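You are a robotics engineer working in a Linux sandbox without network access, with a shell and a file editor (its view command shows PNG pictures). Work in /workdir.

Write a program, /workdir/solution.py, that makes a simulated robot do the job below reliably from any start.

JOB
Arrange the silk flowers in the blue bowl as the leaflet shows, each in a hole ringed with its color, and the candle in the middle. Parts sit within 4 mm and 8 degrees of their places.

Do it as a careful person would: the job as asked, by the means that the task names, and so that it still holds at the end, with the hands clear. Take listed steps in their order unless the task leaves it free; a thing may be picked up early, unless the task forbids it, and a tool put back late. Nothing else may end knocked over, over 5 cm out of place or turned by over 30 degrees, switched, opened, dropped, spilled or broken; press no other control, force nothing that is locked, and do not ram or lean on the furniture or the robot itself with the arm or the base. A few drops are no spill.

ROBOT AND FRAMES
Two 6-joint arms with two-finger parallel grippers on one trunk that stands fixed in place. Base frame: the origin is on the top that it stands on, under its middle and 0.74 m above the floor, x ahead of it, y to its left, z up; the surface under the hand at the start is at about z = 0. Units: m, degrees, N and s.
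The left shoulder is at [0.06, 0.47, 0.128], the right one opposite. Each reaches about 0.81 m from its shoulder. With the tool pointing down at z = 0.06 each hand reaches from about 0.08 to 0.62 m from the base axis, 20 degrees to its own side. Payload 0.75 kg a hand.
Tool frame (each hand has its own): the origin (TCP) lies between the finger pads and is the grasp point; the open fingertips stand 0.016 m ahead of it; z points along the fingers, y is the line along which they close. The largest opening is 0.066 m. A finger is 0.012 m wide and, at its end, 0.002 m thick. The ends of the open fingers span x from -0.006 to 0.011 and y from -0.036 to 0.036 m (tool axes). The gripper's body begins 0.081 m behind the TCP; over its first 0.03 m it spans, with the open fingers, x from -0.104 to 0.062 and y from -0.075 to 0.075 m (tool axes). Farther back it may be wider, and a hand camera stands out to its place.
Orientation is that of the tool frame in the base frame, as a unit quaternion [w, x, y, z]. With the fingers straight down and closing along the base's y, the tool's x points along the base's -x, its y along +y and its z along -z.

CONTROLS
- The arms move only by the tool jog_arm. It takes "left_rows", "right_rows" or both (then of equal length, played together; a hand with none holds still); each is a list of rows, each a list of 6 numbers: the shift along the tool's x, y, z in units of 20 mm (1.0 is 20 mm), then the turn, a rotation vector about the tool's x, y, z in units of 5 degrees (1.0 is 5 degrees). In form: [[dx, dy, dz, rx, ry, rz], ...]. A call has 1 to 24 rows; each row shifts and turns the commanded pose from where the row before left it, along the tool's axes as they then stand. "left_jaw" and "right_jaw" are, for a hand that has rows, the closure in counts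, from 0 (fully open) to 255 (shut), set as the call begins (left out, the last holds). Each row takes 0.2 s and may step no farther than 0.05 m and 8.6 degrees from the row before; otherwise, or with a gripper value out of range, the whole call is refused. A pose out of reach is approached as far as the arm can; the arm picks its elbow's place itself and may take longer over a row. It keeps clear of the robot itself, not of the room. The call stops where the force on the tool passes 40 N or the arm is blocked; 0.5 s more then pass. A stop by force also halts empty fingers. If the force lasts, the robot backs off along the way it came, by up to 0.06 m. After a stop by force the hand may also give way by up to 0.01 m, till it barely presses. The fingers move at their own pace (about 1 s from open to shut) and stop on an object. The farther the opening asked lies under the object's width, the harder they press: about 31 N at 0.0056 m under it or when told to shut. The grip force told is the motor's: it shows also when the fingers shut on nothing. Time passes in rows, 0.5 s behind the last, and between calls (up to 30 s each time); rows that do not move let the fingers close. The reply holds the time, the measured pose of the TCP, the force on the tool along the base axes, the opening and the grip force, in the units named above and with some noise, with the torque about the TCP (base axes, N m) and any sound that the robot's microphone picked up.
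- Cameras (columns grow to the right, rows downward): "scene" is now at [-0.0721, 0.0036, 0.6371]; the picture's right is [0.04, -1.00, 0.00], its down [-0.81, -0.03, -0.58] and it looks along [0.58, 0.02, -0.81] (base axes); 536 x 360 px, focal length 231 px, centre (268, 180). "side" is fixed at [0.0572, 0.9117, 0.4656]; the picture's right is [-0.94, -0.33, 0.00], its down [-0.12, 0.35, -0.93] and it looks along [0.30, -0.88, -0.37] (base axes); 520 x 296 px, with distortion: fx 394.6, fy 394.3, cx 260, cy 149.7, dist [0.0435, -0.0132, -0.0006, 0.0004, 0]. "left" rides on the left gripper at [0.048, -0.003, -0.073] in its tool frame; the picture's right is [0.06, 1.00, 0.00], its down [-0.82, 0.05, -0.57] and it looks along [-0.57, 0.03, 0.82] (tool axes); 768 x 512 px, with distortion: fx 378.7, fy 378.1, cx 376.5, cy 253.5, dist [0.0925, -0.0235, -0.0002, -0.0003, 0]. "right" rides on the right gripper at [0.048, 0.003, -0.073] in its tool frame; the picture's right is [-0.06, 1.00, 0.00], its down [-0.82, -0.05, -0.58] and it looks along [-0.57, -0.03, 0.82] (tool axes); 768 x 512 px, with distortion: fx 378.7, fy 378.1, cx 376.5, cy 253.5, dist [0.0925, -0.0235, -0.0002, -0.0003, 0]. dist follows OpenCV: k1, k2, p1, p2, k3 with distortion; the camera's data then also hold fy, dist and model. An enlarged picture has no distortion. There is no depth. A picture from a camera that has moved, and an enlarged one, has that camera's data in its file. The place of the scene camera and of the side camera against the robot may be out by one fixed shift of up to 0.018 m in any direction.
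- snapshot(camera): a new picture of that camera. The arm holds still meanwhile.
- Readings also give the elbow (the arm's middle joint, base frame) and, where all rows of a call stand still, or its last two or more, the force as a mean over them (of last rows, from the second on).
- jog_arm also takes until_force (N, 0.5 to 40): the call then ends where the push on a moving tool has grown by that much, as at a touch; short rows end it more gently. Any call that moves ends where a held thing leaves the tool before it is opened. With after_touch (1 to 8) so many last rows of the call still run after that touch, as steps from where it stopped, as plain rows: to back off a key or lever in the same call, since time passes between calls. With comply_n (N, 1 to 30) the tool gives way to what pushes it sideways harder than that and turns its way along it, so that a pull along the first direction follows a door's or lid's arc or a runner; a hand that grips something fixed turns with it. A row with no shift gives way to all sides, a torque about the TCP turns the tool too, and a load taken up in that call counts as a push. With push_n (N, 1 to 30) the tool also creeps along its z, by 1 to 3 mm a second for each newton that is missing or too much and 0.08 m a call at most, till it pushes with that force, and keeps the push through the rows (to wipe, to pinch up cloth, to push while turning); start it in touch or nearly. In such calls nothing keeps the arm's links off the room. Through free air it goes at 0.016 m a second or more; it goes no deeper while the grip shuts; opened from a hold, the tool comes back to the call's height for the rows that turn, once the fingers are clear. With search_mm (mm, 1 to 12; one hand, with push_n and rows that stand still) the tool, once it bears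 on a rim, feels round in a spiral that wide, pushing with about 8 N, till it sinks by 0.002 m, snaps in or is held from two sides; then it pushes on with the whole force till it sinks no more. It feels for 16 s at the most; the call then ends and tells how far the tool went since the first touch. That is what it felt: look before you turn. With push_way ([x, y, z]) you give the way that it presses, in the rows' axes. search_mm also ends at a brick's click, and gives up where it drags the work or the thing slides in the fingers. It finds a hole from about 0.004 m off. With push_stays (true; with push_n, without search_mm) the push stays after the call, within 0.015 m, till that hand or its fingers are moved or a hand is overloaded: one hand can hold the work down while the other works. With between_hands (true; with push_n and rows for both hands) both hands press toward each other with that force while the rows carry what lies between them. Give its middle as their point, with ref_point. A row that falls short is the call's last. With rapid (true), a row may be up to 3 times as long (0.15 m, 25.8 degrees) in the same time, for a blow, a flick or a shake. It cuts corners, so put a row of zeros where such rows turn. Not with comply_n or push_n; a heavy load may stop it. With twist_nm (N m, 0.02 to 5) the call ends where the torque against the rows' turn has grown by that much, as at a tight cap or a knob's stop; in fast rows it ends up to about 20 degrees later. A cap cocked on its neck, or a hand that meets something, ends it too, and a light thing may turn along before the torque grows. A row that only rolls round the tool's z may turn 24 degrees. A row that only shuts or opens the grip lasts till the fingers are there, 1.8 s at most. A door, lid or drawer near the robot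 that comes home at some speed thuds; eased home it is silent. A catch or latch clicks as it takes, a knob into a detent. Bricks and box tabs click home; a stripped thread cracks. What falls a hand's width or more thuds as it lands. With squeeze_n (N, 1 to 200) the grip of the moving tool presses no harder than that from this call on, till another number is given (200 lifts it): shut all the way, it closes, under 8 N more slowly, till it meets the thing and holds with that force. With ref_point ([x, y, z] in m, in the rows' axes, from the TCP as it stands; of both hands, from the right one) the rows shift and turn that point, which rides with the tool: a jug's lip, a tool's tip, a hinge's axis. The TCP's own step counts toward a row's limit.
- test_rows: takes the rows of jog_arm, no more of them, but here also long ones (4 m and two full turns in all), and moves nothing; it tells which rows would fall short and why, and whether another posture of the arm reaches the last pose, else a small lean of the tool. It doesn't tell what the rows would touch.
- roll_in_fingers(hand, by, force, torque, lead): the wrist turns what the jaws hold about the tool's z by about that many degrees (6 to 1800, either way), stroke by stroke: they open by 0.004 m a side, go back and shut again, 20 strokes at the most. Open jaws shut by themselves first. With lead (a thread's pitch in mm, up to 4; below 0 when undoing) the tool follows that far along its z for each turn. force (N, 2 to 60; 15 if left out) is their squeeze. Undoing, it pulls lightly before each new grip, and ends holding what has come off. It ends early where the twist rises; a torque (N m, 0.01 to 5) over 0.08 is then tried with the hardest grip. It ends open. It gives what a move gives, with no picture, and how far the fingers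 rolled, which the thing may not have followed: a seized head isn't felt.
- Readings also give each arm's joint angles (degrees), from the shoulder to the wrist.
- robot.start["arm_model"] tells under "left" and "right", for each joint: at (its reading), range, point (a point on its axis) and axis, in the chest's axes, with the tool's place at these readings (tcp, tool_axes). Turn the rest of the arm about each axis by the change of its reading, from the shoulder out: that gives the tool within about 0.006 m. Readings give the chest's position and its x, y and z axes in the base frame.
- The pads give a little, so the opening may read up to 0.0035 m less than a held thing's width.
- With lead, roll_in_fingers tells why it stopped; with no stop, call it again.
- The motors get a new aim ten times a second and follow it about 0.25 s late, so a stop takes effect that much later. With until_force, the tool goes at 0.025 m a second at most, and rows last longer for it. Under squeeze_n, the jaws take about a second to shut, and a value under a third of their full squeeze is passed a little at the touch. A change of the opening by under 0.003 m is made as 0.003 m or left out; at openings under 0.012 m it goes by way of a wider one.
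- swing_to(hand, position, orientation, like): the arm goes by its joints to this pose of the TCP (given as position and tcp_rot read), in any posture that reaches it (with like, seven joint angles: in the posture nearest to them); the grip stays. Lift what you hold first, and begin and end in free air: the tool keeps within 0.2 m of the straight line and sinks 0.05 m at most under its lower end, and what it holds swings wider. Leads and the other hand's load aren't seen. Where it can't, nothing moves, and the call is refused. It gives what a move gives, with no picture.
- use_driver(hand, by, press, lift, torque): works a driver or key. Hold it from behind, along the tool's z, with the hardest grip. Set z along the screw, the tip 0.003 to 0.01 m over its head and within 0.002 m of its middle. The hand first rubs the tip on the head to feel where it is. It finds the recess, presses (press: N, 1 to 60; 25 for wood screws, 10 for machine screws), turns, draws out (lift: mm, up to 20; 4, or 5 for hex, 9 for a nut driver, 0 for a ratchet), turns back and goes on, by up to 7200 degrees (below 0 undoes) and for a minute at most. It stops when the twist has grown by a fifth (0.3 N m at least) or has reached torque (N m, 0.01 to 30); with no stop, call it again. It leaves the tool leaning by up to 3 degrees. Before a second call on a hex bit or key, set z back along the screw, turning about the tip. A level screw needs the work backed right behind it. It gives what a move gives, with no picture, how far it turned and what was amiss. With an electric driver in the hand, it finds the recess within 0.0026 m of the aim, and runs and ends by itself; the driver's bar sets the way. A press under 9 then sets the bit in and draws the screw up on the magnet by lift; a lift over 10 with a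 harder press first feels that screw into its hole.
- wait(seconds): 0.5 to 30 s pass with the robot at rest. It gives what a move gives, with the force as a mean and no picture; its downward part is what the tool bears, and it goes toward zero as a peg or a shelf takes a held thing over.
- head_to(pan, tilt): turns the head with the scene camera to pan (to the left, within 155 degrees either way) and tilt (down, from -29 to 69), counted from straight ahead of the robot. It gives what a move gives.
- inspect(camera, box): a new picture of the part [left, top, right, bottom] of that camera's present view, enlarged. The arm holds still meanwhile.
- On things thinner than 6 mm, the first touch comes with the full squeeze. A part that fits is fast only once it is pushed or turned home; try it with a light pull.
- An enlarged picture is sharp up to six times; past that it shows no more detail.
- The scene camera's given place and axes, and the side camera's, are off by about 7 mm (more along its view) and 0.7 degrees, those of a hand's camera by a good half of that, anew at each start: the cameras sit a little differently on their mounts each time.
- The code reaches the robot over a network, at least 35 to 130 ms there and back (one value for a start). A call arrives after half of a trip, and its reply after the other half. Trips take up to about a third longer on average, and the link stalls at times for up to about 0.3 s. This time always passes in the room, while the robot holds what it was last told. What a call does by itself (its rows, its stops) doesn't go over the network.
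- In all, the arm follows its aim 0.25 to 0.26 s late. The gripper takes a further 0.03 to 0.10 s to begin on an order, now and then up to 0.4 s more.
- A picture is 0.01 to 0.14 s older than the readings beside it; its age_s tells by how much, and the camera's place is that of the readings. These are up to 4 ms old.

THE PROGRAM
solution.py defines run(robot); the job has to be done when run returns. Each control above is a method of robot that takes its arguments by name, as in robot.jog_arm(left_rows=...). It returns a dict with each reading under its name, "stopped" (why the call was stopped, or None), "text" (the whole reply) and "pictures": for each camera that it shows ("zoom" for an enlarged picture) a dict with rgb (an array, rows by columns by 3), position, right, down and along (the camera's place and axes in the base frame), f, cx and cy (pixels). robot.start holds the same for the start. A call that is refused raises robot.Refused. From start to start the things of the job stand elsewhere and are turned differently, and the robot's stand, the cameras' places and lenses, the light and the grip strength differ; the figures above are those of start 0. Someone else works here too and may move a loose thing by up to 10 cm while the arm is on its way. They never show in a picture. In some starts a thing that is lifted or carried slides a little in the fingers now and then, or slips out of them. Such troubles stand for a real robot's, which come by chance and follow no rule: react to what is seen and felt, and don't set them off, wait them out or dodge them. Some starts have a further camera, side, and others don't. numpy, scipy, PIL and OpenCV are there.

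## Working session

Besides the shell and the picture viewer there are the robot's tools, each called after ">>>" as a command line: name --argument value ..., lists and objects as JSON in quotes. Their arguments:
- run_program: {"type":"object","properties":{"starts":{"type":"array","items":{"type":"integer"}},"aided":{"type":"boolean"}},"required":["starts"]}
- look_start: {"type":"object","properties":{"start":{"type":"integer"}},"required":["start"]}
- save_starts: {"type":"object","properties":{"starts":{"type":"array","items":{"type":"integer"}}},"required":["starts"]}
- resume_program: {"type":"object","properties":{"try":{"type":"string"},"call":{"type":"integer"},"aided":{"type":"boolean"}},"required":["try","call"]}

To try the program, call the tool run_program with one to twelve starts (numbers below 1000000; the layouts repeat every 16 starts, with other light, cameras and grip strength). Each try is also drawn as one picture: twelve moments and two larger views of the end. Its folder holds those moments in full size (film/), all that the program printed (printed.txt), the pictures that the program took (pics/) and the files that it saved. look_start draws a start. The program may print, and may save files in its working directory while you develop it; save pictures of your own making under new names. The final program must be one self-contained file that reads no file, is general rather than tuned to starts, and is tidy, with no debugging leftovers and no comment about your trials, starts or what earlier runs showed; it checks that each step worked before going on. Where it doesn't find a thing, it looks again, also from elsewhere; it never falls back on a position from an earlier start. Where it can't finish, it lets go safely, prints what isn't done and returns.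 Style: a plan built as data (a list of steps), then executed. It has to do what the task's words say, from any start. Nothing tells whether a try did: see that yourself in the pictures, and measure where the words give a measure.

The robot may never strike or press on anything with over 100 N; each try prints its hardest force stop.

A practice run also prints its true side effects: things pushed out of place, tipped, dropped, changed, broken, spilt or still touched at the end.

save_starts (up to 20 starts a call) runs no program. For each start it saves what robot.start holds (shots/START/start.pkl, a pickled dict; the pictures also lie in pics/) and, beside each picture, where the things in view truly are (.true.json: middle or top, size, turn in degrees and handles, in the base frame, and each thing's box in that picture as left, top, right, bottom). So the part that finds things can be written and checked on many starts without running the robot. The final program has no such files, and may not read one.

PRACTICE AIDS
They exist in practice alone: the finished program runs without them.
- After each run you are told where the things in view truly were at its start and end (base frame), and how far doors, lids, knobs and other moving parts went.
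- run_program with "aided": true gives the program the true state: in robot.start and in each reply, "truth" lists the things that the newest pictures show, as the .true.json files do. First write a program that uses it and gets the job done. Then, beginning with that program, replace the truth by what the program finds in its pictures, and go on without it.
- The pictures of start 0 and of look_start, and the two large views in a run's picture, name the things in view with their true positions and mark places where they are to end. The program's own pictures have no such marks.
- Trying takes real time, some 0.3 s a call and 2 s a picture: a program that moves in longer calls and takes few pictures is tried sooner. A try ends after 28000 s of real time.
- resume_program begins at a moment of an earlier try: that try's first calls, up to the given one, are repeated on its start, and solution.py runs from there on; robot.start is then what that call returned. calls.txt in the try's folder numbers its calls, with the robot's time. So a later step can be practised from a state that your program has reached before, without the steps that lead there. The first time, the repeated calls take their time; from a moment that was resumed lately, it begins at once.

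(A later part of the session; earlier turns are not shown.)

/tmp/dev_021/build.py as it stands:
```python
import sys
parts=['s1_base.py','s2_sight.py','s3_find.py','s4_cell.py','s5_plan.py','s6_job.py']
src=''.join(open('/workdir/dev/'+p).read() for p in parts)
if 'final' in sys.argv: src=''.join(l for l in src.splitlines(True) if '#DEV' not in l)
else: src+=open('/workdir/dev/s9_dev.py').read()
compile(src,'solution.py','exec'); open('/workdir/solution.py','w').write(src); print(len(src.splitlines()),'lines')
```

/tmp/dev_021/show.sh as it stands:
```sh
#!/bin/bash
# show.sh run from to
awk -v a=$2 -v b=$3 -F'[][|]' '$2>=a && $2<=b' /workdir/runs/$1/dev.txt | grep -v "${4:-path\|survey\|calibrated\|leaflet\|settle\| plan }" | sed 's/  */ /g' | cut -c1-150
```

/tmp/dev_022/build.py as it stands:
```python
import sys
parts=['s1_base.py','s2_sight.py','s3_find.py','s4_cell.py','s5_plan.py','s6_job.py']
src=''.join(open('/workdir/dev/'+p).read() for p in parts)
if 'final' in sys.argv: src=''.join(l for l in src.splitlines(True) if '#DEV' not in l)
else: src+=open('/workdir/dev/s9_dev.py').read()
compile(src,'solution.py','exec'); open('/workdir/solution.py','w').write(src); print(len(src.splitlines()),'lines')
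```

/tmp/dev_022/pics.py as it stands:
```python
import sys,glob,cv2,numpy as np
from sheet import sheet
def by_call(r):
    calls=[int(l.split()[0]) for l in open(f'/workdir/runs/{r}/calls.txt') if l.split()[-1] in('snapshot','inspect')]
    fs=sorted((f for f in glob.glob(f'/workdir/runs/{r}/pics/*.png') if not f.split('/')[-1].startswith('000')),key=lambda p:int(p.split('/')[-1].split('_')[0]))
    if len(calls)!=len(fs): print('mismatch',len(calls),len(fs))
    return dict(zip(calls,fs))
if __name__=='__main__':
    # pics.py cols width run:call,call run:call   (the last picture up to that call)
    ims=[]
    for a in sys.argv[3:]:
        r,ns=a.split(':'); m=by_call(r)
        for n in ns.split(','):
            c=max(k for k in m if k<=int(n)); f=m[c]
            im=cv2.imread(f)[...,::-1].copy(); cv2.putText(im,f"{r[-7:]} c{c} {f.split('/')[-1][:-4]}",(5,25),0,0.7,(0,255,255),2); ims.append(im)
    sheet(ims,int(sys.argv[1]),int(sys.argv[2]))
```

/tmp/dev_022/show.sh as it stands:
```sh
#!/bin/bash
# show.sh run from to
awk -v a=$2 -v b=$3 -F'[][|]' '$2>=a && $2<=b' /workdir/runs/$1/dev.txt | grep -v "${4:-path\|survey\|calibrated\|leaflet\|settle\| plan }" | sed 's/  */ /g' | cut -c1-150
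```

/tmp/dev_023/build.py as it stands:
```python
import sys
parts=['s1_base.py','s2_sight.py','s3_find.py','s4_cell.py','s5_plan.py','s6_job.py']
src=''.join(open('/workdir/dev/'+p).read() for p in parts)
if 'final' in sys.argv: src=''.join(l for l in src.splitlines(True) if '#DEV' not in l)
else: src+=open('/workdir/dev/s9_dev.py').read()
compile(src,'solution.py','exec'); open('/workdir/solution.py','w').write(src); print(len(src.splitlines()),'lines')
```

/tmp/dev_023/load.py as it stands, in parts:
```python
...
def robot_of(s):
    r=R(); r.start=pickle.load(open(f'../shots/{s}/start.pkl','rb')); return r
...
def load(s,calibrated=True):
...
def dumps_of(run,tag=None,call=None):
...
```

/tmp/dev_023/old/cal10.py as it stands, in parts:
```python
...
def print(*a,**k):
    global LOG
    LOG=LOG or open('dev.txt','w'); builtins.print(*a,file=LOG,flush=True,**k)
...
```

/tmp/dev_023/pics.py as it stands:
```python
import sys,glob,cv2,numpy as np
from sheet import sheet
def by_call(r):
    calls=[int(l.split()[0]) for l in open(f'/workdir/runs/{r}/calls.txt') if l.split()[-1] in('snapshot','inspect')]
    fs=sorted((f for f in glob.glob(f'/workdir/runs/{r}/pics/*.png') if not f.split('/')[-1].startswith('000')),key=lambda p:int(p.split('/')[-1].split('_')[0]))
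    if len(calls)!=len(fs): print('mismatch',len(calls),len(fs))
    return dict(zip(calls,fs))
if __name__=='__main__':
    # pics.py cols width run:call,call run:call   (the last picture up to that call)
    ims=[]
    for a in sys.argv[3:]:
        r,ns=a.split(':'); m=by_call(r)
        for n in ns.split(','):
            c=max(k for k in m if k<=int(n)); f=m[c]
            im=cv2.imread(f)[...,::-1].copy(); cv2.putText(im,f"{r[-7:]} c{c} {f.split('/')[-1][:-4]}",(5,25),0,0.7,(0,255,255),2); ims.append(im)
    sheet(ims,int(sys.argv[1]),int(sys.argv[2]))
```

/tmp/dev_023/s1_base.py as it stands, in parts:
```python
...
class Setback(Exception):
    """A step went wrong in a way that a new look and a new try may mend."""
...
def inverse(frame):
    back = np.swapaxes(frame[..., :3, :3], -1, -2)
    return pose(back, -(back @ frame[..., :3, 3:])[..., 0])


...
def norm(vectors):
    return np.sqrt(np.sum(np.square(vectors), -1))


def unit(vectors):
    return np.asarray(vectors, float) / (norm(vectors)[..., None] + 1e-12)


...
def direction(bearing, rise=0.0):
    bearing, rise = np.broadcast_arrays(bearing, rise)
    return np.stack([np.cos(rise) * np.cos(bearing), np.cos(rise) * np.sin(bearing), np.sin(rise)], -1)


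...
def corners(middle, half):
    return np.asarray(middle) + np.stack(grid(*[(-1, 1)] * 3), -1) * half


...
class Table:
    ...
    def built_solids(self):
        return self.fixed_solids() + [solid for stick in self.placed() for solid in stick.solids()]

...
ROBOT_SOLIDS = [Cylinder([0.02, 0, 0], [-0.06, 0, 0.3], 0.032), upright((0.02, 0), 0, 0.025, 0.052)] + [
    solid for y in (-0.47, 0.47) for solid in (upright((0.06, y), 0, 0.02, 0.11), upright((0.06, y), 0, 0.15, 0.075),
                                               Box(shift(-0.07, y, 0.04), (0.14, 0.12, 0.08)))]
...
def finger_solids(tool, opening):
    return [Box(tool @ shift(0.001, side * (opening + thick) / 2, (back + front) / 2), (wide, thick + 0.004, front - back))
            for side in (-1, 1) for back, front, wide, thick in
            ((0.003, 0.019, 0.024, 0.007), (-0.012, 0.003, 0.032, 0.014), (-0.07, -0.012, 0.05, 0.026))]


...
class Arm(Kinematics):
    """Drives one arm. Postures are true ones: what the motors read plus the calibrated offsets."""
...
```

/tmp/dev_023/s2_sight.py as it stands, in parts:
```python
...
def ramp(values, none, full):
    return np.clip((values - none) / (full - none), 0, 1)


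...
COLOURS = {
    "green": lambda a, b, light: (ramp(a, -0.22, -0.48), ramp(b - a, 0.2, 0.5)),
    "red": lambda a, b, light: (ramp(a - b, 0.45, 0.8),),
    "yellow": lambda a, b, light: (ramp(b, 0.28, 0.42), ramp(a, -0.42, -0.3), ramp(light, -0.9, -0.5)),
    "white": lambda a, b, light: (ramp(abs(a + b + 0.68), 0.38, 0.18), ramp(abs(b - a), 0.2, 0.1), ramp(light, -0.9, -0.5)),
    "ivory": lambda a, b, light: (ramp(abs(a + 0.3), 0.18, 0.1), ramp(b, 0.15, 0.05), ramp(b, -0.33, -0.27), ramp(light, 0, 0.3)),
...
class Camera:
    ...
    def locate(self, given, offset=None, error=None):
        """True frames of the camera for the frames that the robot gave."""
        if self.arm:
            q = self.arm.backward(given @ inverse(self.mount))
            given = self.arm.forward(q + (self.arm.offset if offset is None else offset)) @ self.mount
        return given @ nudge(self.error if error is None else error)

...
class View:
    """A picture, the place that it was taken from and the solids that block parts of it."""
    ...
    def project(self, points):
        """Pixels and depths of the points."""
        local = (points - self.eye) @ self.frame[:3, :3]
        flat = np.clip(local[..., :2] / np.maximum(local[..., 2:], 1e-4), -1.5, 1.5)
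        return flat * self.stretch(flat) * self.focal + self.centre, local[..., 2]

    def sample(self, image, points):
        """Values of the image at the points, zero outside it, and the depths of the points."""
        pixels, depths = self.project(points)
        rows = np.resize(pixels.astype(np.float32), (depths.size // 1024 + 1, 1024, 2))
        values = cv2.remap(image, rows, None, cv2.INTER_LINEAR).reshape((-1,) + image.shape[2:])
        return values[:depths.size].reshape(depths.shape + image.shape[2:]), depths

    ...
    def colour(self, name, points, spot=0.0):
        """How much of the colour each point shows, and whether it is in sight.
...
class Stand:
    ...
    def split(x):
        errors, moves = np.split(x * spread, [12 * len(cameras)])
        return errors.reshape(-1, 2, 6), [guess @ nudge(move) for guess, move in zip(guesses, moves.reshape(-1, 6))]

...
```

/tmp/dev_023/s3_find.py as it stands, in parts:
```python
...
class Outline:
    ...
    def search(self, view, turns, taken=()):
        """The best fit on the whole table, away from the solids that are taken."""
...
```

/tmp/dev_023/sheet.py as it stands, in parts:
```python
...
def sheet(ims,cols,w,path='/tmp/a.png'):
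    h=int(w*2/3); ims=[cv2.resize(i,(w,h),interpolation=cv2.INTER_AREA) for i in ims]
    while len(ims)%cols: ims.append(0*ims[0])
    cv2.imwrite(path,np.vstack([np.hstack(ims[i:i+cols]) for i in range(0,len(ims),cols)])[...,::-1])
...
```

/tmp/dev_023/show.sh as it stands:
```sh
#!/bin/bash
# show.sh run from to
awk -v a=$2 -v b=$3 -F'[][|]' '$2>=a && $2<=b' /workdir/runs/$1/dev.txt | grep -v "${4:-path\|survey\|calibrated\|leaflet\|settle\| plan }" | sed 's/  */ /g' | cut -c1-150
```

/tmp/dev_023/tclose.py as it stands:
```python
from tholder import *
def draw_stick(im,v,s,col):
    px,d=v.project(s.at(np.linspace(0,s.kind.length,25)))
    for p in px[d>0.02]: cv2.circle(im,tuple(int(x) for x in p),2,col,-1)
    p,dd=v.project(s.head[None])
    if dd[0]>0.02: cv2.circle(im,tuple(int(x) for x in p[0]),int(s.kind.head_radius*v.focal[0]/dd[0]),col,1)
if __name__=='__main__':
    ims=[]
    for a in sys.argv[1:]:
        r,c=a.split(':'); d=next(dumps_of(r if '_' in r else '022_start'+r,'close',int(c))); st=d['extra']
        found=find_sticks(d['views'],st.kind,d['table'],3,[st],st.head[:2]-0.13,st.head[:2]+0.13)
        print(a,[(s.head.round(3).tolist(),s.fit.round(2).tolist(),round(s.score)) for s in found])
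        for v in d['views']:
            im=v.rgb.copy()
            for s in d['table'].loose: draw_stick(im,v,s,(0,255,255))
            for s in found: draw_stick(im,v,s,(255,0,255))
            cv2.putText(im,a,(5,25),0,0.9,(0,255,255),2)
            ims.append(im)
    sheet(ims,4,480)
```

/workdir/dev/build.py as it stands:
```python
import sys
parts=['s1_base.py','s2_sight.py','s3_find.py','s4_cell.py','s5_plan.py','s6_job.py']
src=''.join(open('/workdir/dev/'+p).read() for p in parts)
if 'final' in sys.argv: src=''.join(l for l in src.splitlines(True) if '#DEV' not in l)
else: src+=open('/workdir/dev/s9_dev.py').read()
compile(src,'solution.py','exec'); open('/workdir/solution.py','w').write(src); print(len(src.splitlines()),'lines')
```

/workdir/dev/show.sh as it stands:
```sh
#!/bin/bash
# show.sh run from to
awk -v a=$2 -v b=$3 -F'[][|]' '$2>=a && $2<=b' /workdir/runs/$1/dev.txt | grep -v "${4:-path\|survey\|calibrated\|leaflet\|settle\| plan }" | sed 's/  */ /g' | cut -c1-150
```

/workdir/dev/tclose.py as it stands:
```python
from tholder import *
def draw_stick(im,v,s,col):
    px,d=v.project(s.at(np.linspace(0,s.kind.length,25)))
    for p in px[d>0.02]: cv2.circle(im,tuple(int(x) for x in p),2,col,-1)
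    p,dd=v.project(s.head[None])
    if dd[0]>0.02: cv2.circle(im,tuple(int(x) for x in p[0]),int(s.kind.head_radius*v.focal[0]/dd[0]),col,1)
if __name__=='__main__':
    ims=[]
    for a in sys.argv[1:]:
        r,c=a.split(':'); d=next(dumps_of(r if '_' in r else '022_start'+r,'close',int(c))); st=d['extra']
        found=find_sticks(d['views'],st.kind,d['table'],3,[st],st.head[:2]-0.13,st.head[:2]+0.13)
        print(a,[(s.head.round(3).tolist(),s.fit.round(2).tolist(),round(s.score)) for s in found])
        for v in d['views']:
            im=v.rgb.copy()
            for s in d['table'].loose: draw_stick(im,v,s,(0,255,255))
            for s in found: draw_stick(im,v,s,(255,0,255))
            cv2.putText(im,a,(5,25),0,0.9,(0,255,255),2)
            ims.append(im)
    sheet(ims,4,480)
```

View /tmp/a.png

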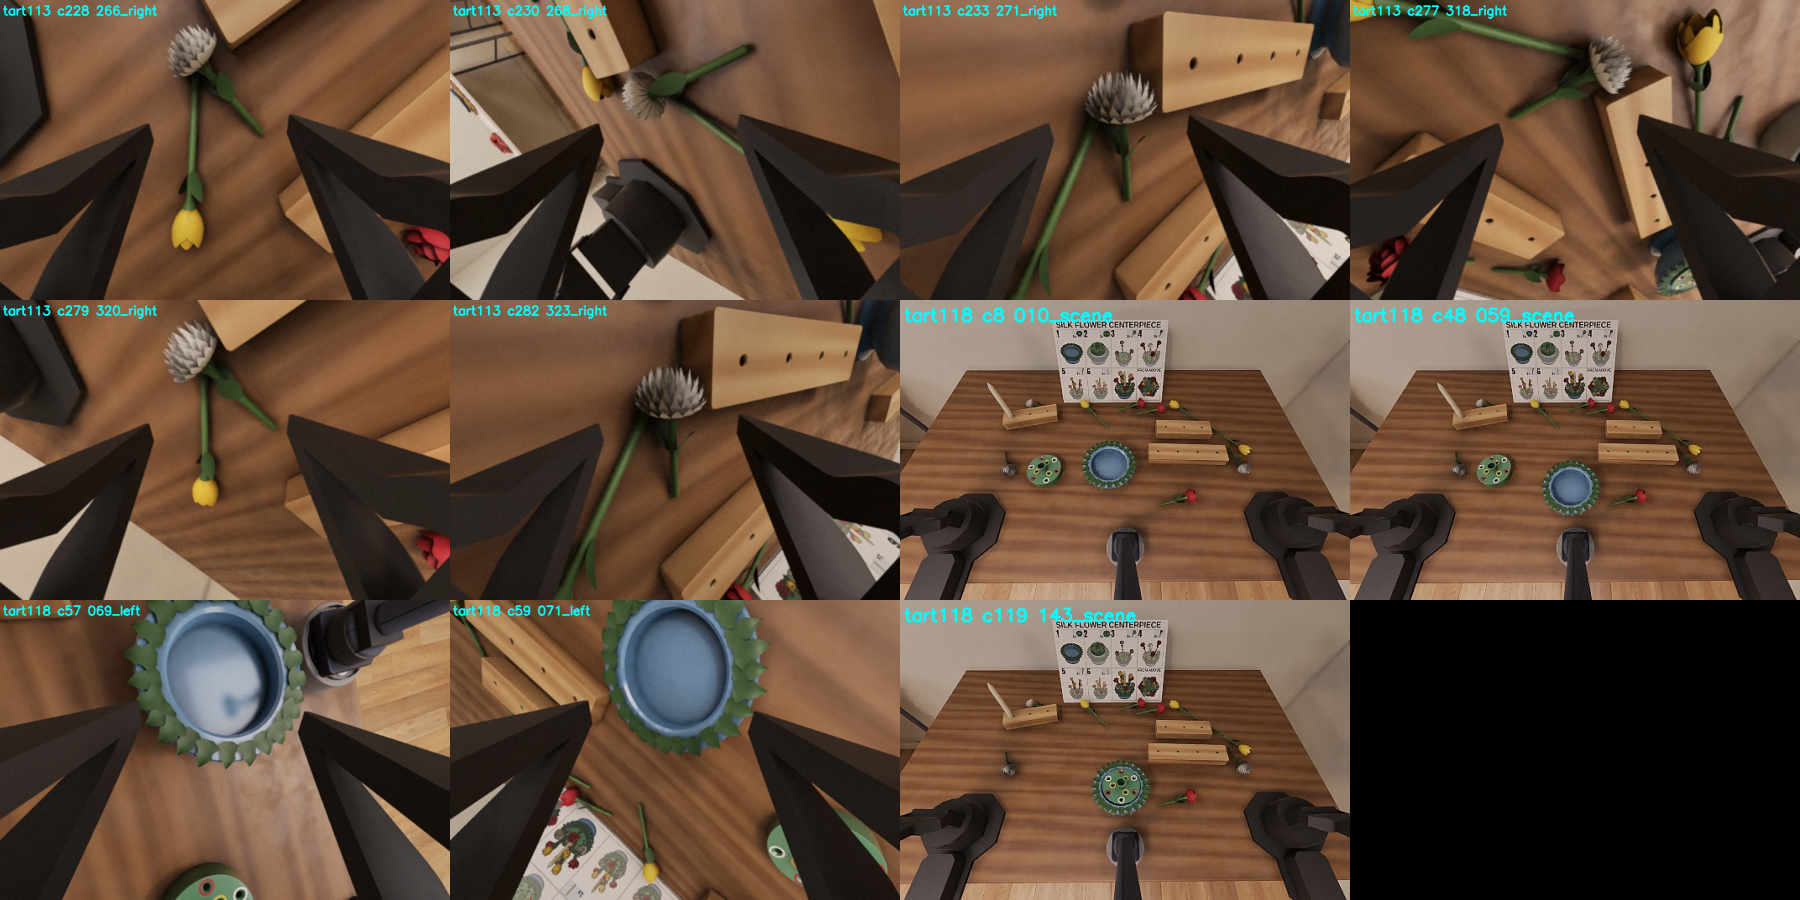

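```bash
cd /workdir/dev; cat > tpick.py <<'E'
import re,glob,sys,collections,numpy as np
rows=[]
for f in sorted(sum([glob.glob(f'/workdir/runs/{r}_start*/dev.txt') for r in sys.argv[1:]],[])):
    L=open(f).read().split('\n'); take=None
    for i,l in enumerate(L):
        m=re.search(r'plan (.*) take \[([^\]]*)\]',l)
        if m: take=float(m[2].split()[0]); kind=m[1]
        m=re.search(r'errand (\w+) lean (\S+) at (\S+) hole (\S+)',l)
        if m:
            out='ok'
            for k in L[i+1:]:
                if 'in hand' in k or 'advance -90' in k: break
                if 'SETBACK' in k: out=k.split('Setback(')[-1][1:30]; break
            stem=float(m[3])<{'white chrysanthemum':.1,'red rose':.1,'yellow tulip':.15,'candle':.16}[kind]
            rows.append((take,kind,stem,m[4]!='None',out,f.split('/')[3],l.split('|')[0][1:],m[2]))
for name,sel in (('head',lambda r:not r[2]),('stem',lambda r:r[2])):
    for lo,hi in ((-99,1.5),(1.5,2),(2,2.5),(2.5,3),(3,3.5),(3.5,4),(4,9)):
        R=[r for r in rows if sel(r) and (lo<=r[0]<hi or (lo==-99 and np.isinf(r[0])))]
        if R: print(name,lo,hi,len(R),dict(collections.Counter(r[4] for r in R)))
print([(r[5][4:],r[6],r[1][-5:],r[0],r[7],r[4][:12]) for r in rows if r[4]!='ok'])
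E
python tpick.py 020 021 022 023 024
```

```text
head -99 1.5 6 {'ok': 5, 'the fingers did not close on ': 1}
head 1.5 2 7 {'ok': 4, 'something keeps the fingers f': 1, 'the fingers did not close on ': 2}
head 2 2.5 21 {'ok': 19, 'the fingers did not close on ': 2}
head 2.5 3 34 {'ok': 27, 'the right arm was stopped on ': 1, 'the fingers did not close on ': 4, 'something keeps the fingers f': 2}
head 3 3.5 38 {'ok': 35, 'something keeps the fingers f': 1, 'the fingers did not close on ': 2}
head 3.5 4 67 {'ok': 62, 'the right arm was stopped on ': 2, 'something keeps the fingers f': 2, 'the left arm was stopped on i': 1}
head 4 9 303 {'ok': 298, 'the left arm was stopped on i': 1, 'something keeps the fingers f': 2, 'the right arm was stopped on ': 1, 'the white chrysanthemum has b': 1}
stem -99 1.5 24 {'ok': 20, 'the fingers did not close on ': 3, 'something keeps the fingers f': 1}
stem 2 2.5 1 {'ok': 1}
stem 2.5 3 4 {'ok': 2, 'the fingers did not close on ': 2}
stem 3.5 4 1 {'ok': 1}
[('start32', '368', ' rose', 2.7, '60', 'the right ar'), ('start45', '536', 'tulip', 4.5, '45', 'the left arm'), ('start45', '624', 'tulip', -inf, '90', 'the fingers '), ('start53', '581', 'tulip', 3.9, '-75', 'the right ar'), ('start54', '368', 'hemum', 2.5, '45', 'the fingers '), ('start56', '334', ' rose', 2.7, '-45', 'the fingers '), ('start57', '281', 'hemum', -inf, '-90', 'the fingers '), ('start59', '450', 'tulip', 2.5, '-90', 'the fingers '), ('start59', '503', 'tulip', 2.6, '90', 'the fingers '), ('start63', '602', 'andle', -inf, '-90', 'the fingers '), ('start64', '233', 'hemum', 2.4, '-90', 'the fingers '), ('start64', '394', ' rose', 1.9, '75', 'something ke'), ('start64', '567', ' rose', 0.8, '-120', 'the fingers '), ('start65', '233', 'hemum', 3.6, '60', 'something ke'), ('start65',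 '283', 'hemum', 3.1, '60', 'something ke'), ('start65', '333', 'hemum', 3.5, '45', 'the right ar'), ('start65', '382', 'hemum', 4.3, '-60', 'something ke'), ('start69', '559', ' rose', 3.5, '60', 'something ke'), ('start69', '609', ' rose', 2.8, '-60', 'the fingers '), ('start70', '268', 'hemum', -inf, '-115', 'something ke'), ('start73', '232', 'hemum', 1.7, '30', 'the fingers '), ('start73', '291', 'hemum', 1.9, '45', 'the fingers '), ('start73', '568', 'tulip', 4.5, '45', 'something ke'), ('start80', '459', ' rose', 2.7, '60', 'something ke'), ('start80', '509', ' rose', 2.2, '-120', 'the fingers '), ('start80', '597', ' rose', 4.4, '-45', 'the right ar'), ('start80', '982', 'andle', 3.6, '60', 'the left arm'), ('start81', '379', ' rose', 2.8, '-60', 'the fingers '), ('start88', '300', 'hemum', 4.1, '-60', 'the white ch'), ('start105', '384', ' rose', 3.0, '90', 'the fingers '), ('start97', '359', ' rose', 2.8, '-60', 'something ke'), ('start97', '407', ' rose', 3.1, '-60', 'the fingers ')]
```

```bash
cd /workdir/dev; python build.py
```

```text
2202 lines
```

>>> run_program --starts '[121,113]' --aided true

```text
start 121: the program ran to its end; ended at 1419 s after 754 calls; force stops 0; side effects: none; picture: runs/026_start121/film.png
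truly, at the start (base frame, m): footed bowl middle [0.375, 0.053, 0.036], turned -91.0 degrees; flower frog middle [0.197, 0.195, 0.027], turned -125.0 degrees; white silk chrysanthemum middle [0.144, -0.254, 0.016], turned -90.0 degrees; red silk rose middle [0.619, -0.313, 0.013], turned 158.0 degrees; white silk chrysanthemum middle [0.505, 0.037, 0.016], turned 95.0 degrees; red silk rose middle [0.193, -0.009, 0.013], turned -77.0 degrees; white silk chrysanthemum middle [0.333, 0.346, 0.016], turned 79.0 degrees; red silk rose middle [0.212, -0.366, 0.013], turned 119.0 degrees; yellow silk tulip middle [0.526, 0.14, 0.011], turned 12.0 degrees; yellow silk tulip middle [0.267, 0.041, 0.011], turned 10.0 degrees; yellow silk tulip middle [0.502, -0.296, 0.011], turned 11.0 degrees; taper candle middle [0.436, 0.445, 0.102], turned -90.0 degrees; stem holder middle [0.31, -0.23, 0.018], turned -90.0 degrees; stem holder middle [0.42, -0.23, 0.018], turned -90.0 degrees; stem holder middle [0.437, 0.377, 0.018], turned -90.0 degrees
truly, at the end (base frame, m): footed bowl middle [0.375, 0.053, 0.036], turned -91.0 degrees; flower frog middle [0.376, 0.052, 0.074], turned -29.0 degrees; white silk chrysanthemum middle [0.428, 0.023, 0.105], turned 13.0 degrees; red silk rose middle [0.323, 0.083, 0.105], turned 68.0 degrees; white silk chrysanthemum middle [0.324, 0.021, 0.105], turned -166.0 degrees; red silk rose middle [0.378, -0.007, 0.106], turned 43.0 degrees; white silk chrysanthemum middle [0.375, 0.113, 0.105], turned 43.0 degrees; red silk rose middle [0.426, 0.084, 0.106], turned -158.0 degrees; yellow silk tulip middle [0.419, 0.054, 0.138], turned -18.0 degrees; yellow silk tulip middle [0.353, 0.089, 0.138], turned 49.0 degrees; yellow silk tulip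 middle [0.355, 0.014, 0.138], turned -165.0 degrees; taper candle middle [0.376, 0.052, 0.172], turned -158.0 degrees
calibrate on the frog: the frog did not stay in sight at one place
set white chrysanthemum 3: the fingers did not close on the white chrysanthemum
The centerpiece is done.

start 113: the program ran to its end; ended at 1100 s after 581 calls; force stops 0; side effects: none; picture: runs/026_start113/film.png
truly, at the start (base frame, m): footed bowl middle [0.237, 0.162, 0.036], turned -18.0 degrees; flower frog middle [0.449, 0.133, 0.027], turned -56.0 degrees; white silk chrysanthemum middle [0.262, -0.283, 0.016], turned 180.0 degrees; red silk rose middle [0.114, -0.081, 0.013], turned -22.0 degrees; white silk chrysanthemum middle [0.326, 0.429, 0.016], turned 54.0 degrees; red silk rose middle [0.472, -0.041, 0.013], turned 45.0 degrees; white silk chrysanthemum middle [0.476, 0.279, 0.016], turned -108.0 degrees; red silk rose middle [0.51, -0.19, 0.013], turned -164.0 degrees; yellow silk tulip middle [0.158, 0.023, 0.011], turned -52.0 degrees; yellow silk tulip middle [0.14, -0.177, 0.011], turned -2.0 degrees; yellow silk tulip middle [0.294, -0.358, 0.01], turned -134.0 degrees; taper candle middle [0.418, 0.442, 0.102], turned -89.0 degrees; stem holder middle [0.418, 0.374, 0.018], turned -89.0 degrees; stem holder middle [0.232, -0.117, 0.018], turned -100.0 degrees; stem holder middle [0.407, -0.214, 0.018], turned -84.0 degrees; centerpiece leaflet middle [0.664, 0.026, 0.133], turned -91.0 degrees
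truly, at the end (base frame, m): footed bowl middle [0.237, 0.162, 0.036], turned -18.0 degrees; flower frog middle [0.236, 0.162, 0.074], turned 135.0 degrees; white silk chrysanthemum middle [0.193, 0.204, 0.105], turned 59.0 degrees; red silk rose middle [0.25, 0.22, 0.106], turned -153.0 degrees; white silk chrysanthemum middle [0.221, 0.103, 0.105], turned -28.0 degrees; red silk rose middle [0.177, 0.145, 0.105], turned -148.0 degrees; white silk chrysanthemum middle [0.294, 0.179, 0.105], turned -140.0 degrees; red silk rose middle [0.281, 0.121, 0.106], turned 42.0 degrees; yellow silk tulip middle [0.266, 0.194, 0.138], turned -1.0 degrees; yellow silk tulip middle [0.248, 0.121, 0.138], turned -166.0 degrees; yellow silk tulip middle [0.194, 0.172, 0.138], turned 4.0 degrees; taper candle middle [0.236, 0.162, 0.172], turned -172.0 degrees; stem holder middle [0.418, 0.374, 0.018], turned -89.0 degrees
The centerpiece is done.
```

```bash
cd /workdir/dev; head -c 600 /workdir/solution.py | head -12; grep -c DEV /workdir/solution.py; ./show.sh 026_start121 0 60 "path\|survey" | cut -c1-260 | head -30; grep "calibrated" /workdir/runs/026_start121/dev.txt | sed 's/np.float64//g' | cut -c1-520; head -12 s9_dev.py | cut -c1-160; grep -n "LOG" /workdir/solution.py | head -3
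```

```text
"""Builds the silk flower centerpiece: frog into the bowl, nine flowers into the frog, then the candle.

The arms and cameras are first calibrated on the frog's coloured rings.  Every flower is then found
in the pictures, taken by its head, measured in the hand and pushed into its hole along the hole's axis.
"""
from contextlib import suppress
from copy import copy
from dataclasses import dataclass, field, replace
from functools import cached_property
from itertools import product

import cv2
38
[0|0|0s] STEP look over the table 0
[2|2|3s] bearings left [ 0.1 -0.3 -2.3]
[5|5|8s] bearings right [ 0.4 0.4 -4. ]
[8|8|12s] bowl [0.3684 0.0691] 0.8085354780539488
[9|10|12s] frog [0.1859 0.2079 0.03 ] [0.1908 0.2126 0.0299] [ 0.0005 -0.0006 1. ] 8
[9|10|12s] leaflet [0.5766 0.0383] 0.9999999021872495 holders [array([ 0.2983, -0.2114]), array([ 0.4061, -0.2111]), array([0.4321, 0.3967])]
[15|22|12s] STEP calibrate on the frog 0
[47|55|93s] calibrated [('s', 8, np.float64(0.03)), ('l', 8, np.float64(0.11)), ('l', 8, np.float64(0.1)), ('l', 6, np.float64(0.09)), ('l', 8, np.flo
[47|55|93s] SETBACK Setback('the frog did not stay in sight at one place') 
[47|55|93s] STEP calibrate on the frog 1
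[49|57|94s] bowl [0.3789 0.0525] 0.798804576580341
[50|59|94s] frog [0.1644 0.2433 0.03 ] [0.1644 0.2441 0.03 ] [ 0. -0.0001 1. ] 8
[50|59|94s] leaflet [0.5904 0.0194] 0.9970632699819711 holders [array([ 0.311 , -0.2323]), array([ 0.4202, -0.2304]), array([0.4426, 0.3788])]
[47|55|93s]   calibrated [('s', 8, (0.03)), ('l', 8, (0.11)), ('l', 8, (0.1)), ('l', 6, (0.09)), ('l', 8, (0.09))] [0.2009 0.1961 0.0301] [[1.3, 0.3, -0.3, -3.4, -1.1, -1.3], [-0.0, 0.0, -0.0, -0.0, -0.0, 0.0]]
[87|103|176s]   calibrated [('s', 8, (0.02)), ('l', 4, (0.13)), ('l', 7, (0.23)), ('l', 8, (0.09)), ('l', 7, (0.08)), ('l', 8, (0.13)), ('r', 6, (0.15)), ('r', 5, (0.17)), ('r', 8, (0.09)), ('r', 7, (0.1)), ('r', 4, (0.16)), ('r', 8, (0.14))] [0.1618 0.242  0.0301] [[2.0, 0.8, -0.8, -3.4, -0.8, -0.9], [0.2, -0.5, 0.3, -0.6, -0.6, -1.5]]
[159|185|317s]   calibrated [('s', 8, (0.05)), ('l', 8, (0.24)), ('l', 7, (0.52)), ('l', 7, (0.47)), ('l', 7, (0.24)), ('l', 8, (0.4)), ('r', 4, (0.07)), ('r', 7, (0.13)), ('r', 7, (0.19)), ('r', 8, (0.11)), ('r', 7, (0.12))] [0.3783 0.0517 0.0764] [[1.4, 0.7, -0.6, -3.4, -1.0, -1.0], [-0.1, -0.4, 0.3, -0.6, -0.7, -2.1]]


import pickle, time, builtins
np.set_printoptions(precision=4, suppress=True, linewidth=200)
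LOG = open('dev.txt', 'w')
STATE = dict(calls=0, truth=[], t=0, pics=0, zooms=0)
def log(*a): builtins.print(f"[{STATE['calls']}|{STATE['calls'] + STATE['zooms']}|{STATE['t']:.0f}s]", *a, file=LOG, flush=True)
def watch(job):
    robot = job.robot
    class Spy:
        def __getattr__(self, name):
            f = getattr(robot, name)
2149:LOG = open('dev.txt', 'w')
2151:def log(*a): builtins.print(f"[{STATE['calls']}|{STATE['calls'] + STATE['zooms']}|{STATE['t']:.0f}s]", *a, file=LOG, flush=True)
```

```bash
cd /workdir/dev; c=$(grep "SETBACK.*chrys" /workdir/runs/026_start121/dev.txt | head -1 | awk -F'[][|]' '{print $2}'); ./show.sh 026_start121 $((c-32)) $((c+100)) "approach\|path\|shows\|review\|survey [rtc][oua]\|advance -[1-9][0-9]" | head -70
```

```text
[254|294|496s] advance -4 [ 0.5 0.2 -1.3] [-0.1 0.2 1.4] [-0. -0.1 -0.1 -0. -0. 0.1] 0.5
[255|295|497s] advance 0 [-0.4 -0.1 -0.2] [1.4 0.8 0.7] [-0. -0.1 0.2 -0.1 -0.1 0.2] -0.2
[256|296|498s] advance 4 [ 0.1 0.4 -0.6] [0.2 0.3 0.9] [-0. 0.1 -0.2 -0. 0.1 0. ] 0.0
[257|297|499s] advance 8 [0.4 0.8 1.5] [0.5 1.4 1.8] [ 0.1 0.2 -0.1 -0.1 -0.1 0.2] 0.9
[258|298|501s] advance 12 [ 0.4 0.9 -0.5] [ 1.3 -0.3 1.3] [ 0. 0.1 -0.2 -0. -0.1 -0. ] 0.4
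[259|299|502s] advance 17 [-0.6 0.4 1.1] [-0.1 0.5 1.1] [-0. 0.1 0.1 -0.1 -0.2 0.3] 0.2
[260|300|503s] advance 22 [-0.1 0.7 -1.1] [0.5 0.7 1.2] [-0.1 0.1 -0.3 0. 0. -0.1] 0.1
[261|301|504s] advance 26 [-1. 0. -1.8] [ 0.6 -1.1 1.9] [-0.1 -0.1 0.1 -0.4 -0.1 0.2] 0.8
[262|302|506s] advance 29 [-0.9 -0.2 -4.7] [-0.1 -2.4 2.6] [-0.2 -0.2 -0.1 -0.5 0.1 -0. ] 1.5
[263|303|507s] advance 32 [-1.3 -0.3 -7.7] [-0.1 -4.1 4.3] [-0.3 -0.1 -0.8 -0.3 0.7 -0.5] 3.2
[263|303|507s] pushed 24.3 True [-0.1 -4.1 4.3] 0.035
[265|305|511s] seated white chrysanthemum 240 frog [0.3786 0.0505 0.0765]
[266|306|511s] STEP set white chrysanthemum 3 0
[266|306|511s] plan white chrysanthemum take [1.3] put [4.] both [[5.3]]
[272|312|528s] close chrys mid [0.507 0.036 0.015] axis [-0.09 0.98 0.19] fit [0.91 0.92 0.77] score 52 ERR [ 2.3 -1. -1.3] dtilt 1.1
[272|312|528s] plan white chrysanthemum take [2.1] put [4.5] both [[6.6]]
[272|312|528s] errand left lean 30 at 0.102 hole 120 [0.5035 0.0775 0.0228]
[283|323|545s] advance -6 [ 0.8 0.2 -0.2] [-4. 1.2 0.7] [ 0. -0.1 0.2 0.2 -0.2 -0. ] 0.0
[284|324|546s] advance 0 [-1. 0.1 0.2] [-3.3 1.9 0.9] [-0. -0. 0.2 -0. -0.2 0.1] 0.2
[284|324|546s] at grasp [-1. -0.1 0.2] [-3.3 1.9 0.9]
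[285|325|549s] grip 0.0 0.036
[286|326|551s] SETBACK Setback('the fingers did not close on the white chrysanthemum') 
[286|326|551s] STEP set white chrysanthemum 3 1
[293|334|563s] track 8 [-0.0801 -0.0083 0.0439] -0.0
[293|334|563s] leaflet [0.5916 0.019 ] 0.9272482456305088 holders [array([ 0.3136, -0.2329]), array([0.4408, 0.3768]), array([ 0.4231, -0.2314])]
[326|374|622s] survey chrys mid [0.517 0.007 0.014] axis [-0.17 0.97 0.15] fit [0.53 0.27 0.8 ] score 40
[326|374|622s] plan white chrysanthemum take [1.2] put [4.] both [[5.2]]
[332|380|644s] close chrys mid [0.516 0.004 0.015] axis [-0.18 0.96 0.22] fit [0.9 0.88 0.6 ] score 47 ERR [ 2.9 -0.8 -0.8] dtilt -0.5
[332|380|644s] plan white chrysanthemum take [1.5] put [4.5] both [[6.0]]
[332|380|644s] errand left lean 45 at 0.102 hole 120 [0.5083 0.045 0.0237]
[341|389|665s] advance -6 [ 2.8 -0.5 -3.1] [-2. 2.2 0.6] [ 0. -0.5 0.2 0.1 -0.2 0. ] 1.8
[342|390|667s] advance 0 [ 3. -0.9 -2. ] [-2.8 2.2 1.6] [ 0. 0. -0.6 0.2 0.4 0.1] 2.8
[343|391|668s] advance 0 [ 1.9 -0.4 0.4] [ 1.8 -1.2 1.5] [ 0.1 0.2 -0.4 0.2 0.1 0.1] -0.1
[343|391|668s] at grasp [1.8 0.7 0.4] [ 1.8 -1.2 1.5]
[344|392|670s] grip 0.0358 0.036
[349|399|682s] in hand turned 1.6 grip [ 1.6 -0.7 2.3] fit [0.9929 0.9828 0.3217] axis [-0.7228 0.0169 -0.6908]
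[349|399|682s] held chrys mid [ 0.359 -0.062 0.208] axis [0.54 0.19 0.82] fit [0.99 0.98 0.32] score 37 ERR [ 4.5 -0.6 2.3] dtilt -0.4
[350|401|682s] track 8 [-0.0734 -0.0058 0.0418] -0.0
[355|406|692s] advance -4 [-0.3 -0.3 0.1] [0.2 0.1 0.8] [-0.1 0. 0.1 0.3 0.1 -0.1] -0.4
[356|407|693s] advance 0 [-1.2 -0.2 4.2] [ 1.6 -2. 1.7] [-0. 0.2 0.5 -0.1 -0.4 -0.1] 0.5
[357|408|694s] advance 4 [-1.7 -0.2 3.1] [ 0.1 -0.9 0. ] [ 0.1 0.2 0.4 -0.1 -0.3 0.2] -1.2
[358|409|695s] advance 8 [-1.1 0.2 0.1] [ 1.3 -2.7 1.7] [ 0.1 0.2 -0.2 0.1 0.2 0.3] 0.5
[359|410|696s] advance 12 [-0.7 0.1 1.6] [-0.1 -0.8 0.6] [ 0. 0.1 0.2 -0. -0.2 -0.3] -0.6
[360|411|698s] advance 17 [-1.2 -0.1 -2. ] [-0.1 -1.4 0.9] [ 0.2 -0. -0.2 0. 0.3 -0. ] -0.3
[361|412|699s] advance 22 [-0.6 -0.1 -2.9] [-0.4 -0.7 1.2] [ 0.1 -0. -0.4 0.2 0.4 -0.2] 0.3
[362|413|700s] advance 26 [-0.5 -0.1 -2.2] [ 0.4 -0.8 0.8] [ 0.1 -0.1 -0.1 0.2 0.1 -0. ] -0.1
[363|414|702s] advance 29 [-1. 0.3 -4.2] [-3.6 2.3 4.6] [ 0.1 -0.2 -0.1 0.5 0.1 0.1] 3.7
[363|414|702s] pushed 24.8 True [-3.6 2.3 4.6] 0.0358
[365|416|706s] seated white chrysanthemum 120 frog [0.3786 0.0505 0.0765]
[366|417|706s] STEP set red rose 1 0
[366|417|706s] plan red rose take [4. 2.6 2.4] put [4. 4. 4.] both [[7.8, 8.0, -inf], [5.3, 5.7, -inf], [3.9, 3.6, -inf]]
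[371|422|719s] close rose mid [ 0.62 -0.318 0.015] axis [-0.54 -0.83 0.14] fit [0.98 0.98 0.98] score 54 ERR [ 0.8 -5.4 2. ] dtilt 2.8
[371|422|719s] plan red rose take [4.5] put [4.5 4. 4. ] both [[8.8, 8.5, -inf]]
[371|422|719s] errand right lean -45 at 0.103 hole 60 [ 0.5967 -0.3542 0.0211]
[382|433|737s] advance -6 [ 0.5 0.7 -0.2] [-3.3 0.1 0.8] [-0. -0. -0. 0.1 -0.1 -0.2] 0.9
[383|434|739s] advance 0 [-0.1 0.2 -0.2] [-2.5 0. 0.8] [-0.1 -0. 0. 0.1 -0. -0.2] 0.9
[383|434|739s] at grasp [ 0.1 -0.2 -0.2] [-2.5 0. 0.8]
[384|435|741s] grip 0.0325 0.032
```

```bash
cd /workdir/dev; cat > t121.py <<'E'
exec(open('/workdir/dev/load.py').read())
np.set_printoptions(precision=3)
from pics import by_call
d=next(dumps_of('026_start121','survey',326)); tb=d['table']; tb.loose=[]
r=R(); r.start={'pictures':{}}
r0=robot_of(9)
arms=[Arm(r0,n) for n in ('left','right')]
def pic(p):
    j=json.load(open(p[:-4]+'.json')); j['rgb']=cv2.imread(p)[...,::-1].copy(); return j
cams={}
for a,(off,q) in zip(arms,d['arms']):
    c=Camera(r0,a.name,a); a.offset=off
    cams[a.name]=c
m26=by_call('026_start121'); m25=by_call('025_start121')
for n,c in cams.items():
    v=[v for v in d['views'] if v.camera.name==n][0]
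    e=inverse(c.locate(v.given))@v.frame; c.error=np.r_[e[:3,3],Rotation.from_matrix(e[:3,:3]).as_rotvec()]; c.table_tone=v.camera.table_tone
    print(n,c.error,[np.abs(c.locate(w.given)-w.frame).max().round(4) for w in d['views'] if w.camera.name==n])
def view(call):
    p=m25[call]; n='left' if 'left' in p else 'right'; c=cams[n]; j=pic(p)
    v=View(c,j,[]); v.blockers=ROBOT_SOLIDS+tb.built_solids()+finger_solids(c.locate(v.given,error=np.zeros(6))@inverse(c.mount),0.066); v.call=call; return v
hand=[c for c in m25 if c>266 and ('left' in m25[c] or 'right' in m25[c])]
V={c:view(c) for c in hand}
head=np.array([0.475,0.029,0.016])+0.0425*direction(np.radians(113),np.radians(12))
if __name__=='__main__':
  print(head,[h.bearing for h in tb.filled])
  ims=[]
  for c,v in V.items():
    val,seen=v.colour('white',corners(head,0.008)+unit(v.eye-head)*0.02)
    if seen.mean()>0.5:
        px=v.project(head)[0].astype(int); t=v.sample(np.moveaxis(v.tones,0,-1).astype(np.float32),corners(head,0.008))[0].mean(0)
        print(c,v.camera.name,'dist',norm(v.eye-head).round(2),'white',val.mean().round(2),'tones',t)
        im=cv2.getRectSubPix(v.rgb,(160,160),px.astype(float)); w=cv2.getRectSubPix((v.maps['white',0.0][...,0]*255).astype(np.uint8),(160,160),px.astype(float)); ims.append(np.hstack([im,np.dstack([w]*3)]))
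  sheet(ims[:16],4,420)
E
python t121.py
```

```text
left [-0.002 -0.002  0.004 -0.001  0.004  0.004] [np.float64(0.0002), np.float64(0.0004), np.float64(0.0002), np.float64(0.0002)]
right [ 0.003  0.001 -0.004 -0.005  0.001 -0.001] [np.float64(0.0001), np.float64(0.0001), np.float64(0.0001), np.float64(0.0001)]
[0.459 0.067 0.025] [0, 240]
274 left dist 0.33 white 0.26 tones [-0.334 -0.15  -0.616]
291 left dist 0.64 white 0.35 tones [-0.256 -0.23  -0.683]
394 left dist 0.71 white 0.31 tones [-0.242 -0.248 -0.756]
440 left dist 0.41 white 0.24 tones [-0.304 -0.2   -0.805]
504 left dist 0.52 white 0.08 tones [-0.237 -0.165 -1.03 ]
540 left dist 0.54 white 0.31 tones [-0.241 -0.232 -0.814]
584 left dist 0.48 white 0.18 tones [-0.243 -0.186 -0.941]
```

View /tmp/a.png

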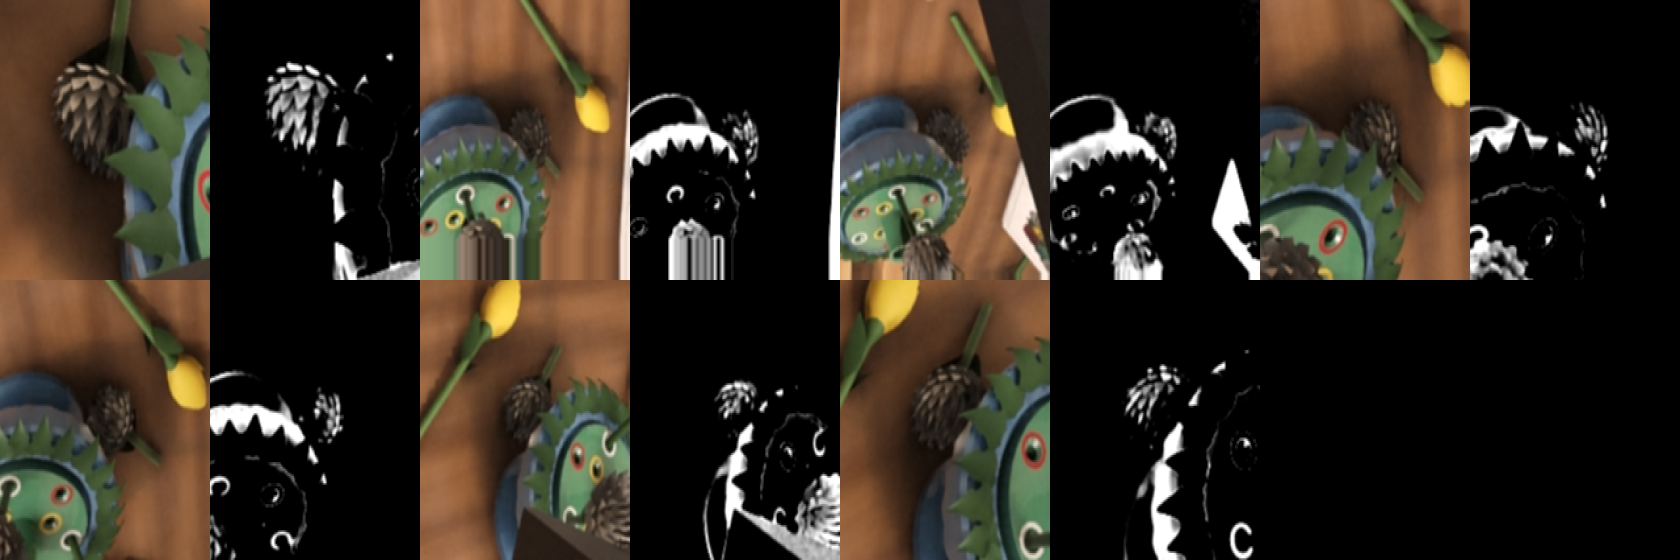

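```bash
cd /workdir/dev; cat > /tmp/t.py <<'E'
__name__='x'; exec(open('/workdir/dev/t121.py').read())
variants={
 'old':COLOURS['white'],
 'A':lambda a,b,l:(ramp(abs(a+b+0.68+0.28*np.clip(l+0.2,-0.8,0)),0.38+0.15*np.clip(l+0.2,-1,0),0.18+0.05*np.clip(l+0.2,-1,0)),ramp(abs(b-a),0.24,0.14),ramp(l,-1.6,-1.1)),
 'B':lambda a,b,l:(ramp(a+b+0.2*np.clip(l,-1,0),-0.3,-0.5),ramp(a+b,-1.06,-0.86),ramp(abs(b-a),0.22,0.12),ramp(l,-1.6,-1.1)),
 'C':lambda a,b,l:(ramp(abs(a+b+0.68),0.38,0.18),ramp(abs(b-a),0.22,0.12),ramp(l,-1.6,-1.1))}
ims=[]
for c in (274,440,504,584):
    v=V[c]; px=v.project(head)[0]; T=np.moveaxis(v.tones,0,-1).astype(np.float32)
    near=v.sample(T,np.array([[0.49,0.085,0],[0.45,0.11,0],[0.47,0.1,0]]))[0]; print(c,'wood',near.round(2).tolist())
    row=[cv2.getRectSubPix(v.rgb,(200,200),px)]
    for n,f in variants.items(): row.append(np.dstack([cv2.getRectSubPix((np.min(f(*v.tones),0)*255).astype(np.uint8),(200,200),px)]*3))
    ims.append(np.hstack(row))
sheet(ims,2,900)
E
python /tmp/t.py; cat tsurv.py
```

```text
left [-0.002 -0.002  0.004 -0.001  0.004  0.004] [np.float64(0.0002), np.float64(0.0004), np.float64(0.0002), np.float64(0.0002)]
right [ 0.003  0.001 -0.004 -0.005  0.001 -0.001] [np.float64(0.0001), np.float64(0.0001), np.float64(0.0001), np.float64(0.0001)]
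274 wood [[0.009999999776482582, 0.009999999776482582, -0.41999998688697815], [0.03999999910593033, 0.05999999865889549, -0.3700000047683716], [0.019999999552965164, -0.03999999910593033, -0.5099999904632568]]
440 wood [[0.009999999776482582, 0.009999999776482582, -0.49000000953674316], [0.029999999329447746, 0.05000000074505806, -0.47999998927116394], [0.019999999552965164, -0.05000000074505806, -0.5699999928474426]]
504 wood [[0.009999999776482582, 0.019999999552965164, -0.5600000023841858], [0.03999999910593033, 0.03999999910593033, -0.5799999833106995], [0.019999999552965164, -0.019999999552965164, -0.6700000166893005]]
584 wood [[0.029999999329447746, 0.0, -0.5699999928474426], [0.05000000074505806, 0.07000000029802322, -0.5099999904632568], [0.019999999552965164, -0.029999999329447746, -0.6399999856948853]]
from tclose import *
r,c,k=sys.argv[1],int(sys.argv[2]),KINDS[int(sys.argv[3])]; at=np.array(eval(sys.argv[4]))
d=next(dumps_of(r if '_' in r else '022_start'+r,'survey',c)); tb=d['table']; V=d['views']
tb.holders=[refine_holder(V,h) for h in tb.holders]
sp=head_spots(V,k,tb.built_solids()+ROBOT_SOLIDS,TABLE_LOW,TABLE_HIGH)[:20]; print((sp*1000).round().astype(int).tolist())
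found=find_sticks(V,k,tb,5,tb.loose)
for s in found: print(s.head.round(3).tolist(),s.axis.round(2).tolist(),s.fit.round(2).tolist(),round(s.score))
ims=[]
for v in V:
    p,dd=v.project(at[None]); p=p[0].astype(int)
    if dd[0]<0 or not(0<p[0]<v.size[0] and 0<p[1]<v.size[1]): continue
    im=v.rgb.copy()
    for s in found: draw_stick(im,v,s,(255,0,255))
    R_=int(0.11*v.focal[0]/dd[0]); im=cv2.copyMakeBorder(im,R_,R_,R_,R_,0)[p[1]:p[1]+2*R_,p[0]:p[0]+2*R_].copy()
    im=cv2.resize(im,(450,300)) if 0 else im
    cv2.putText(im,v.camera.name,(5,15),0,0.5,(0,255,255),1); ims.append(im)
sheet(ims,4,400)
```

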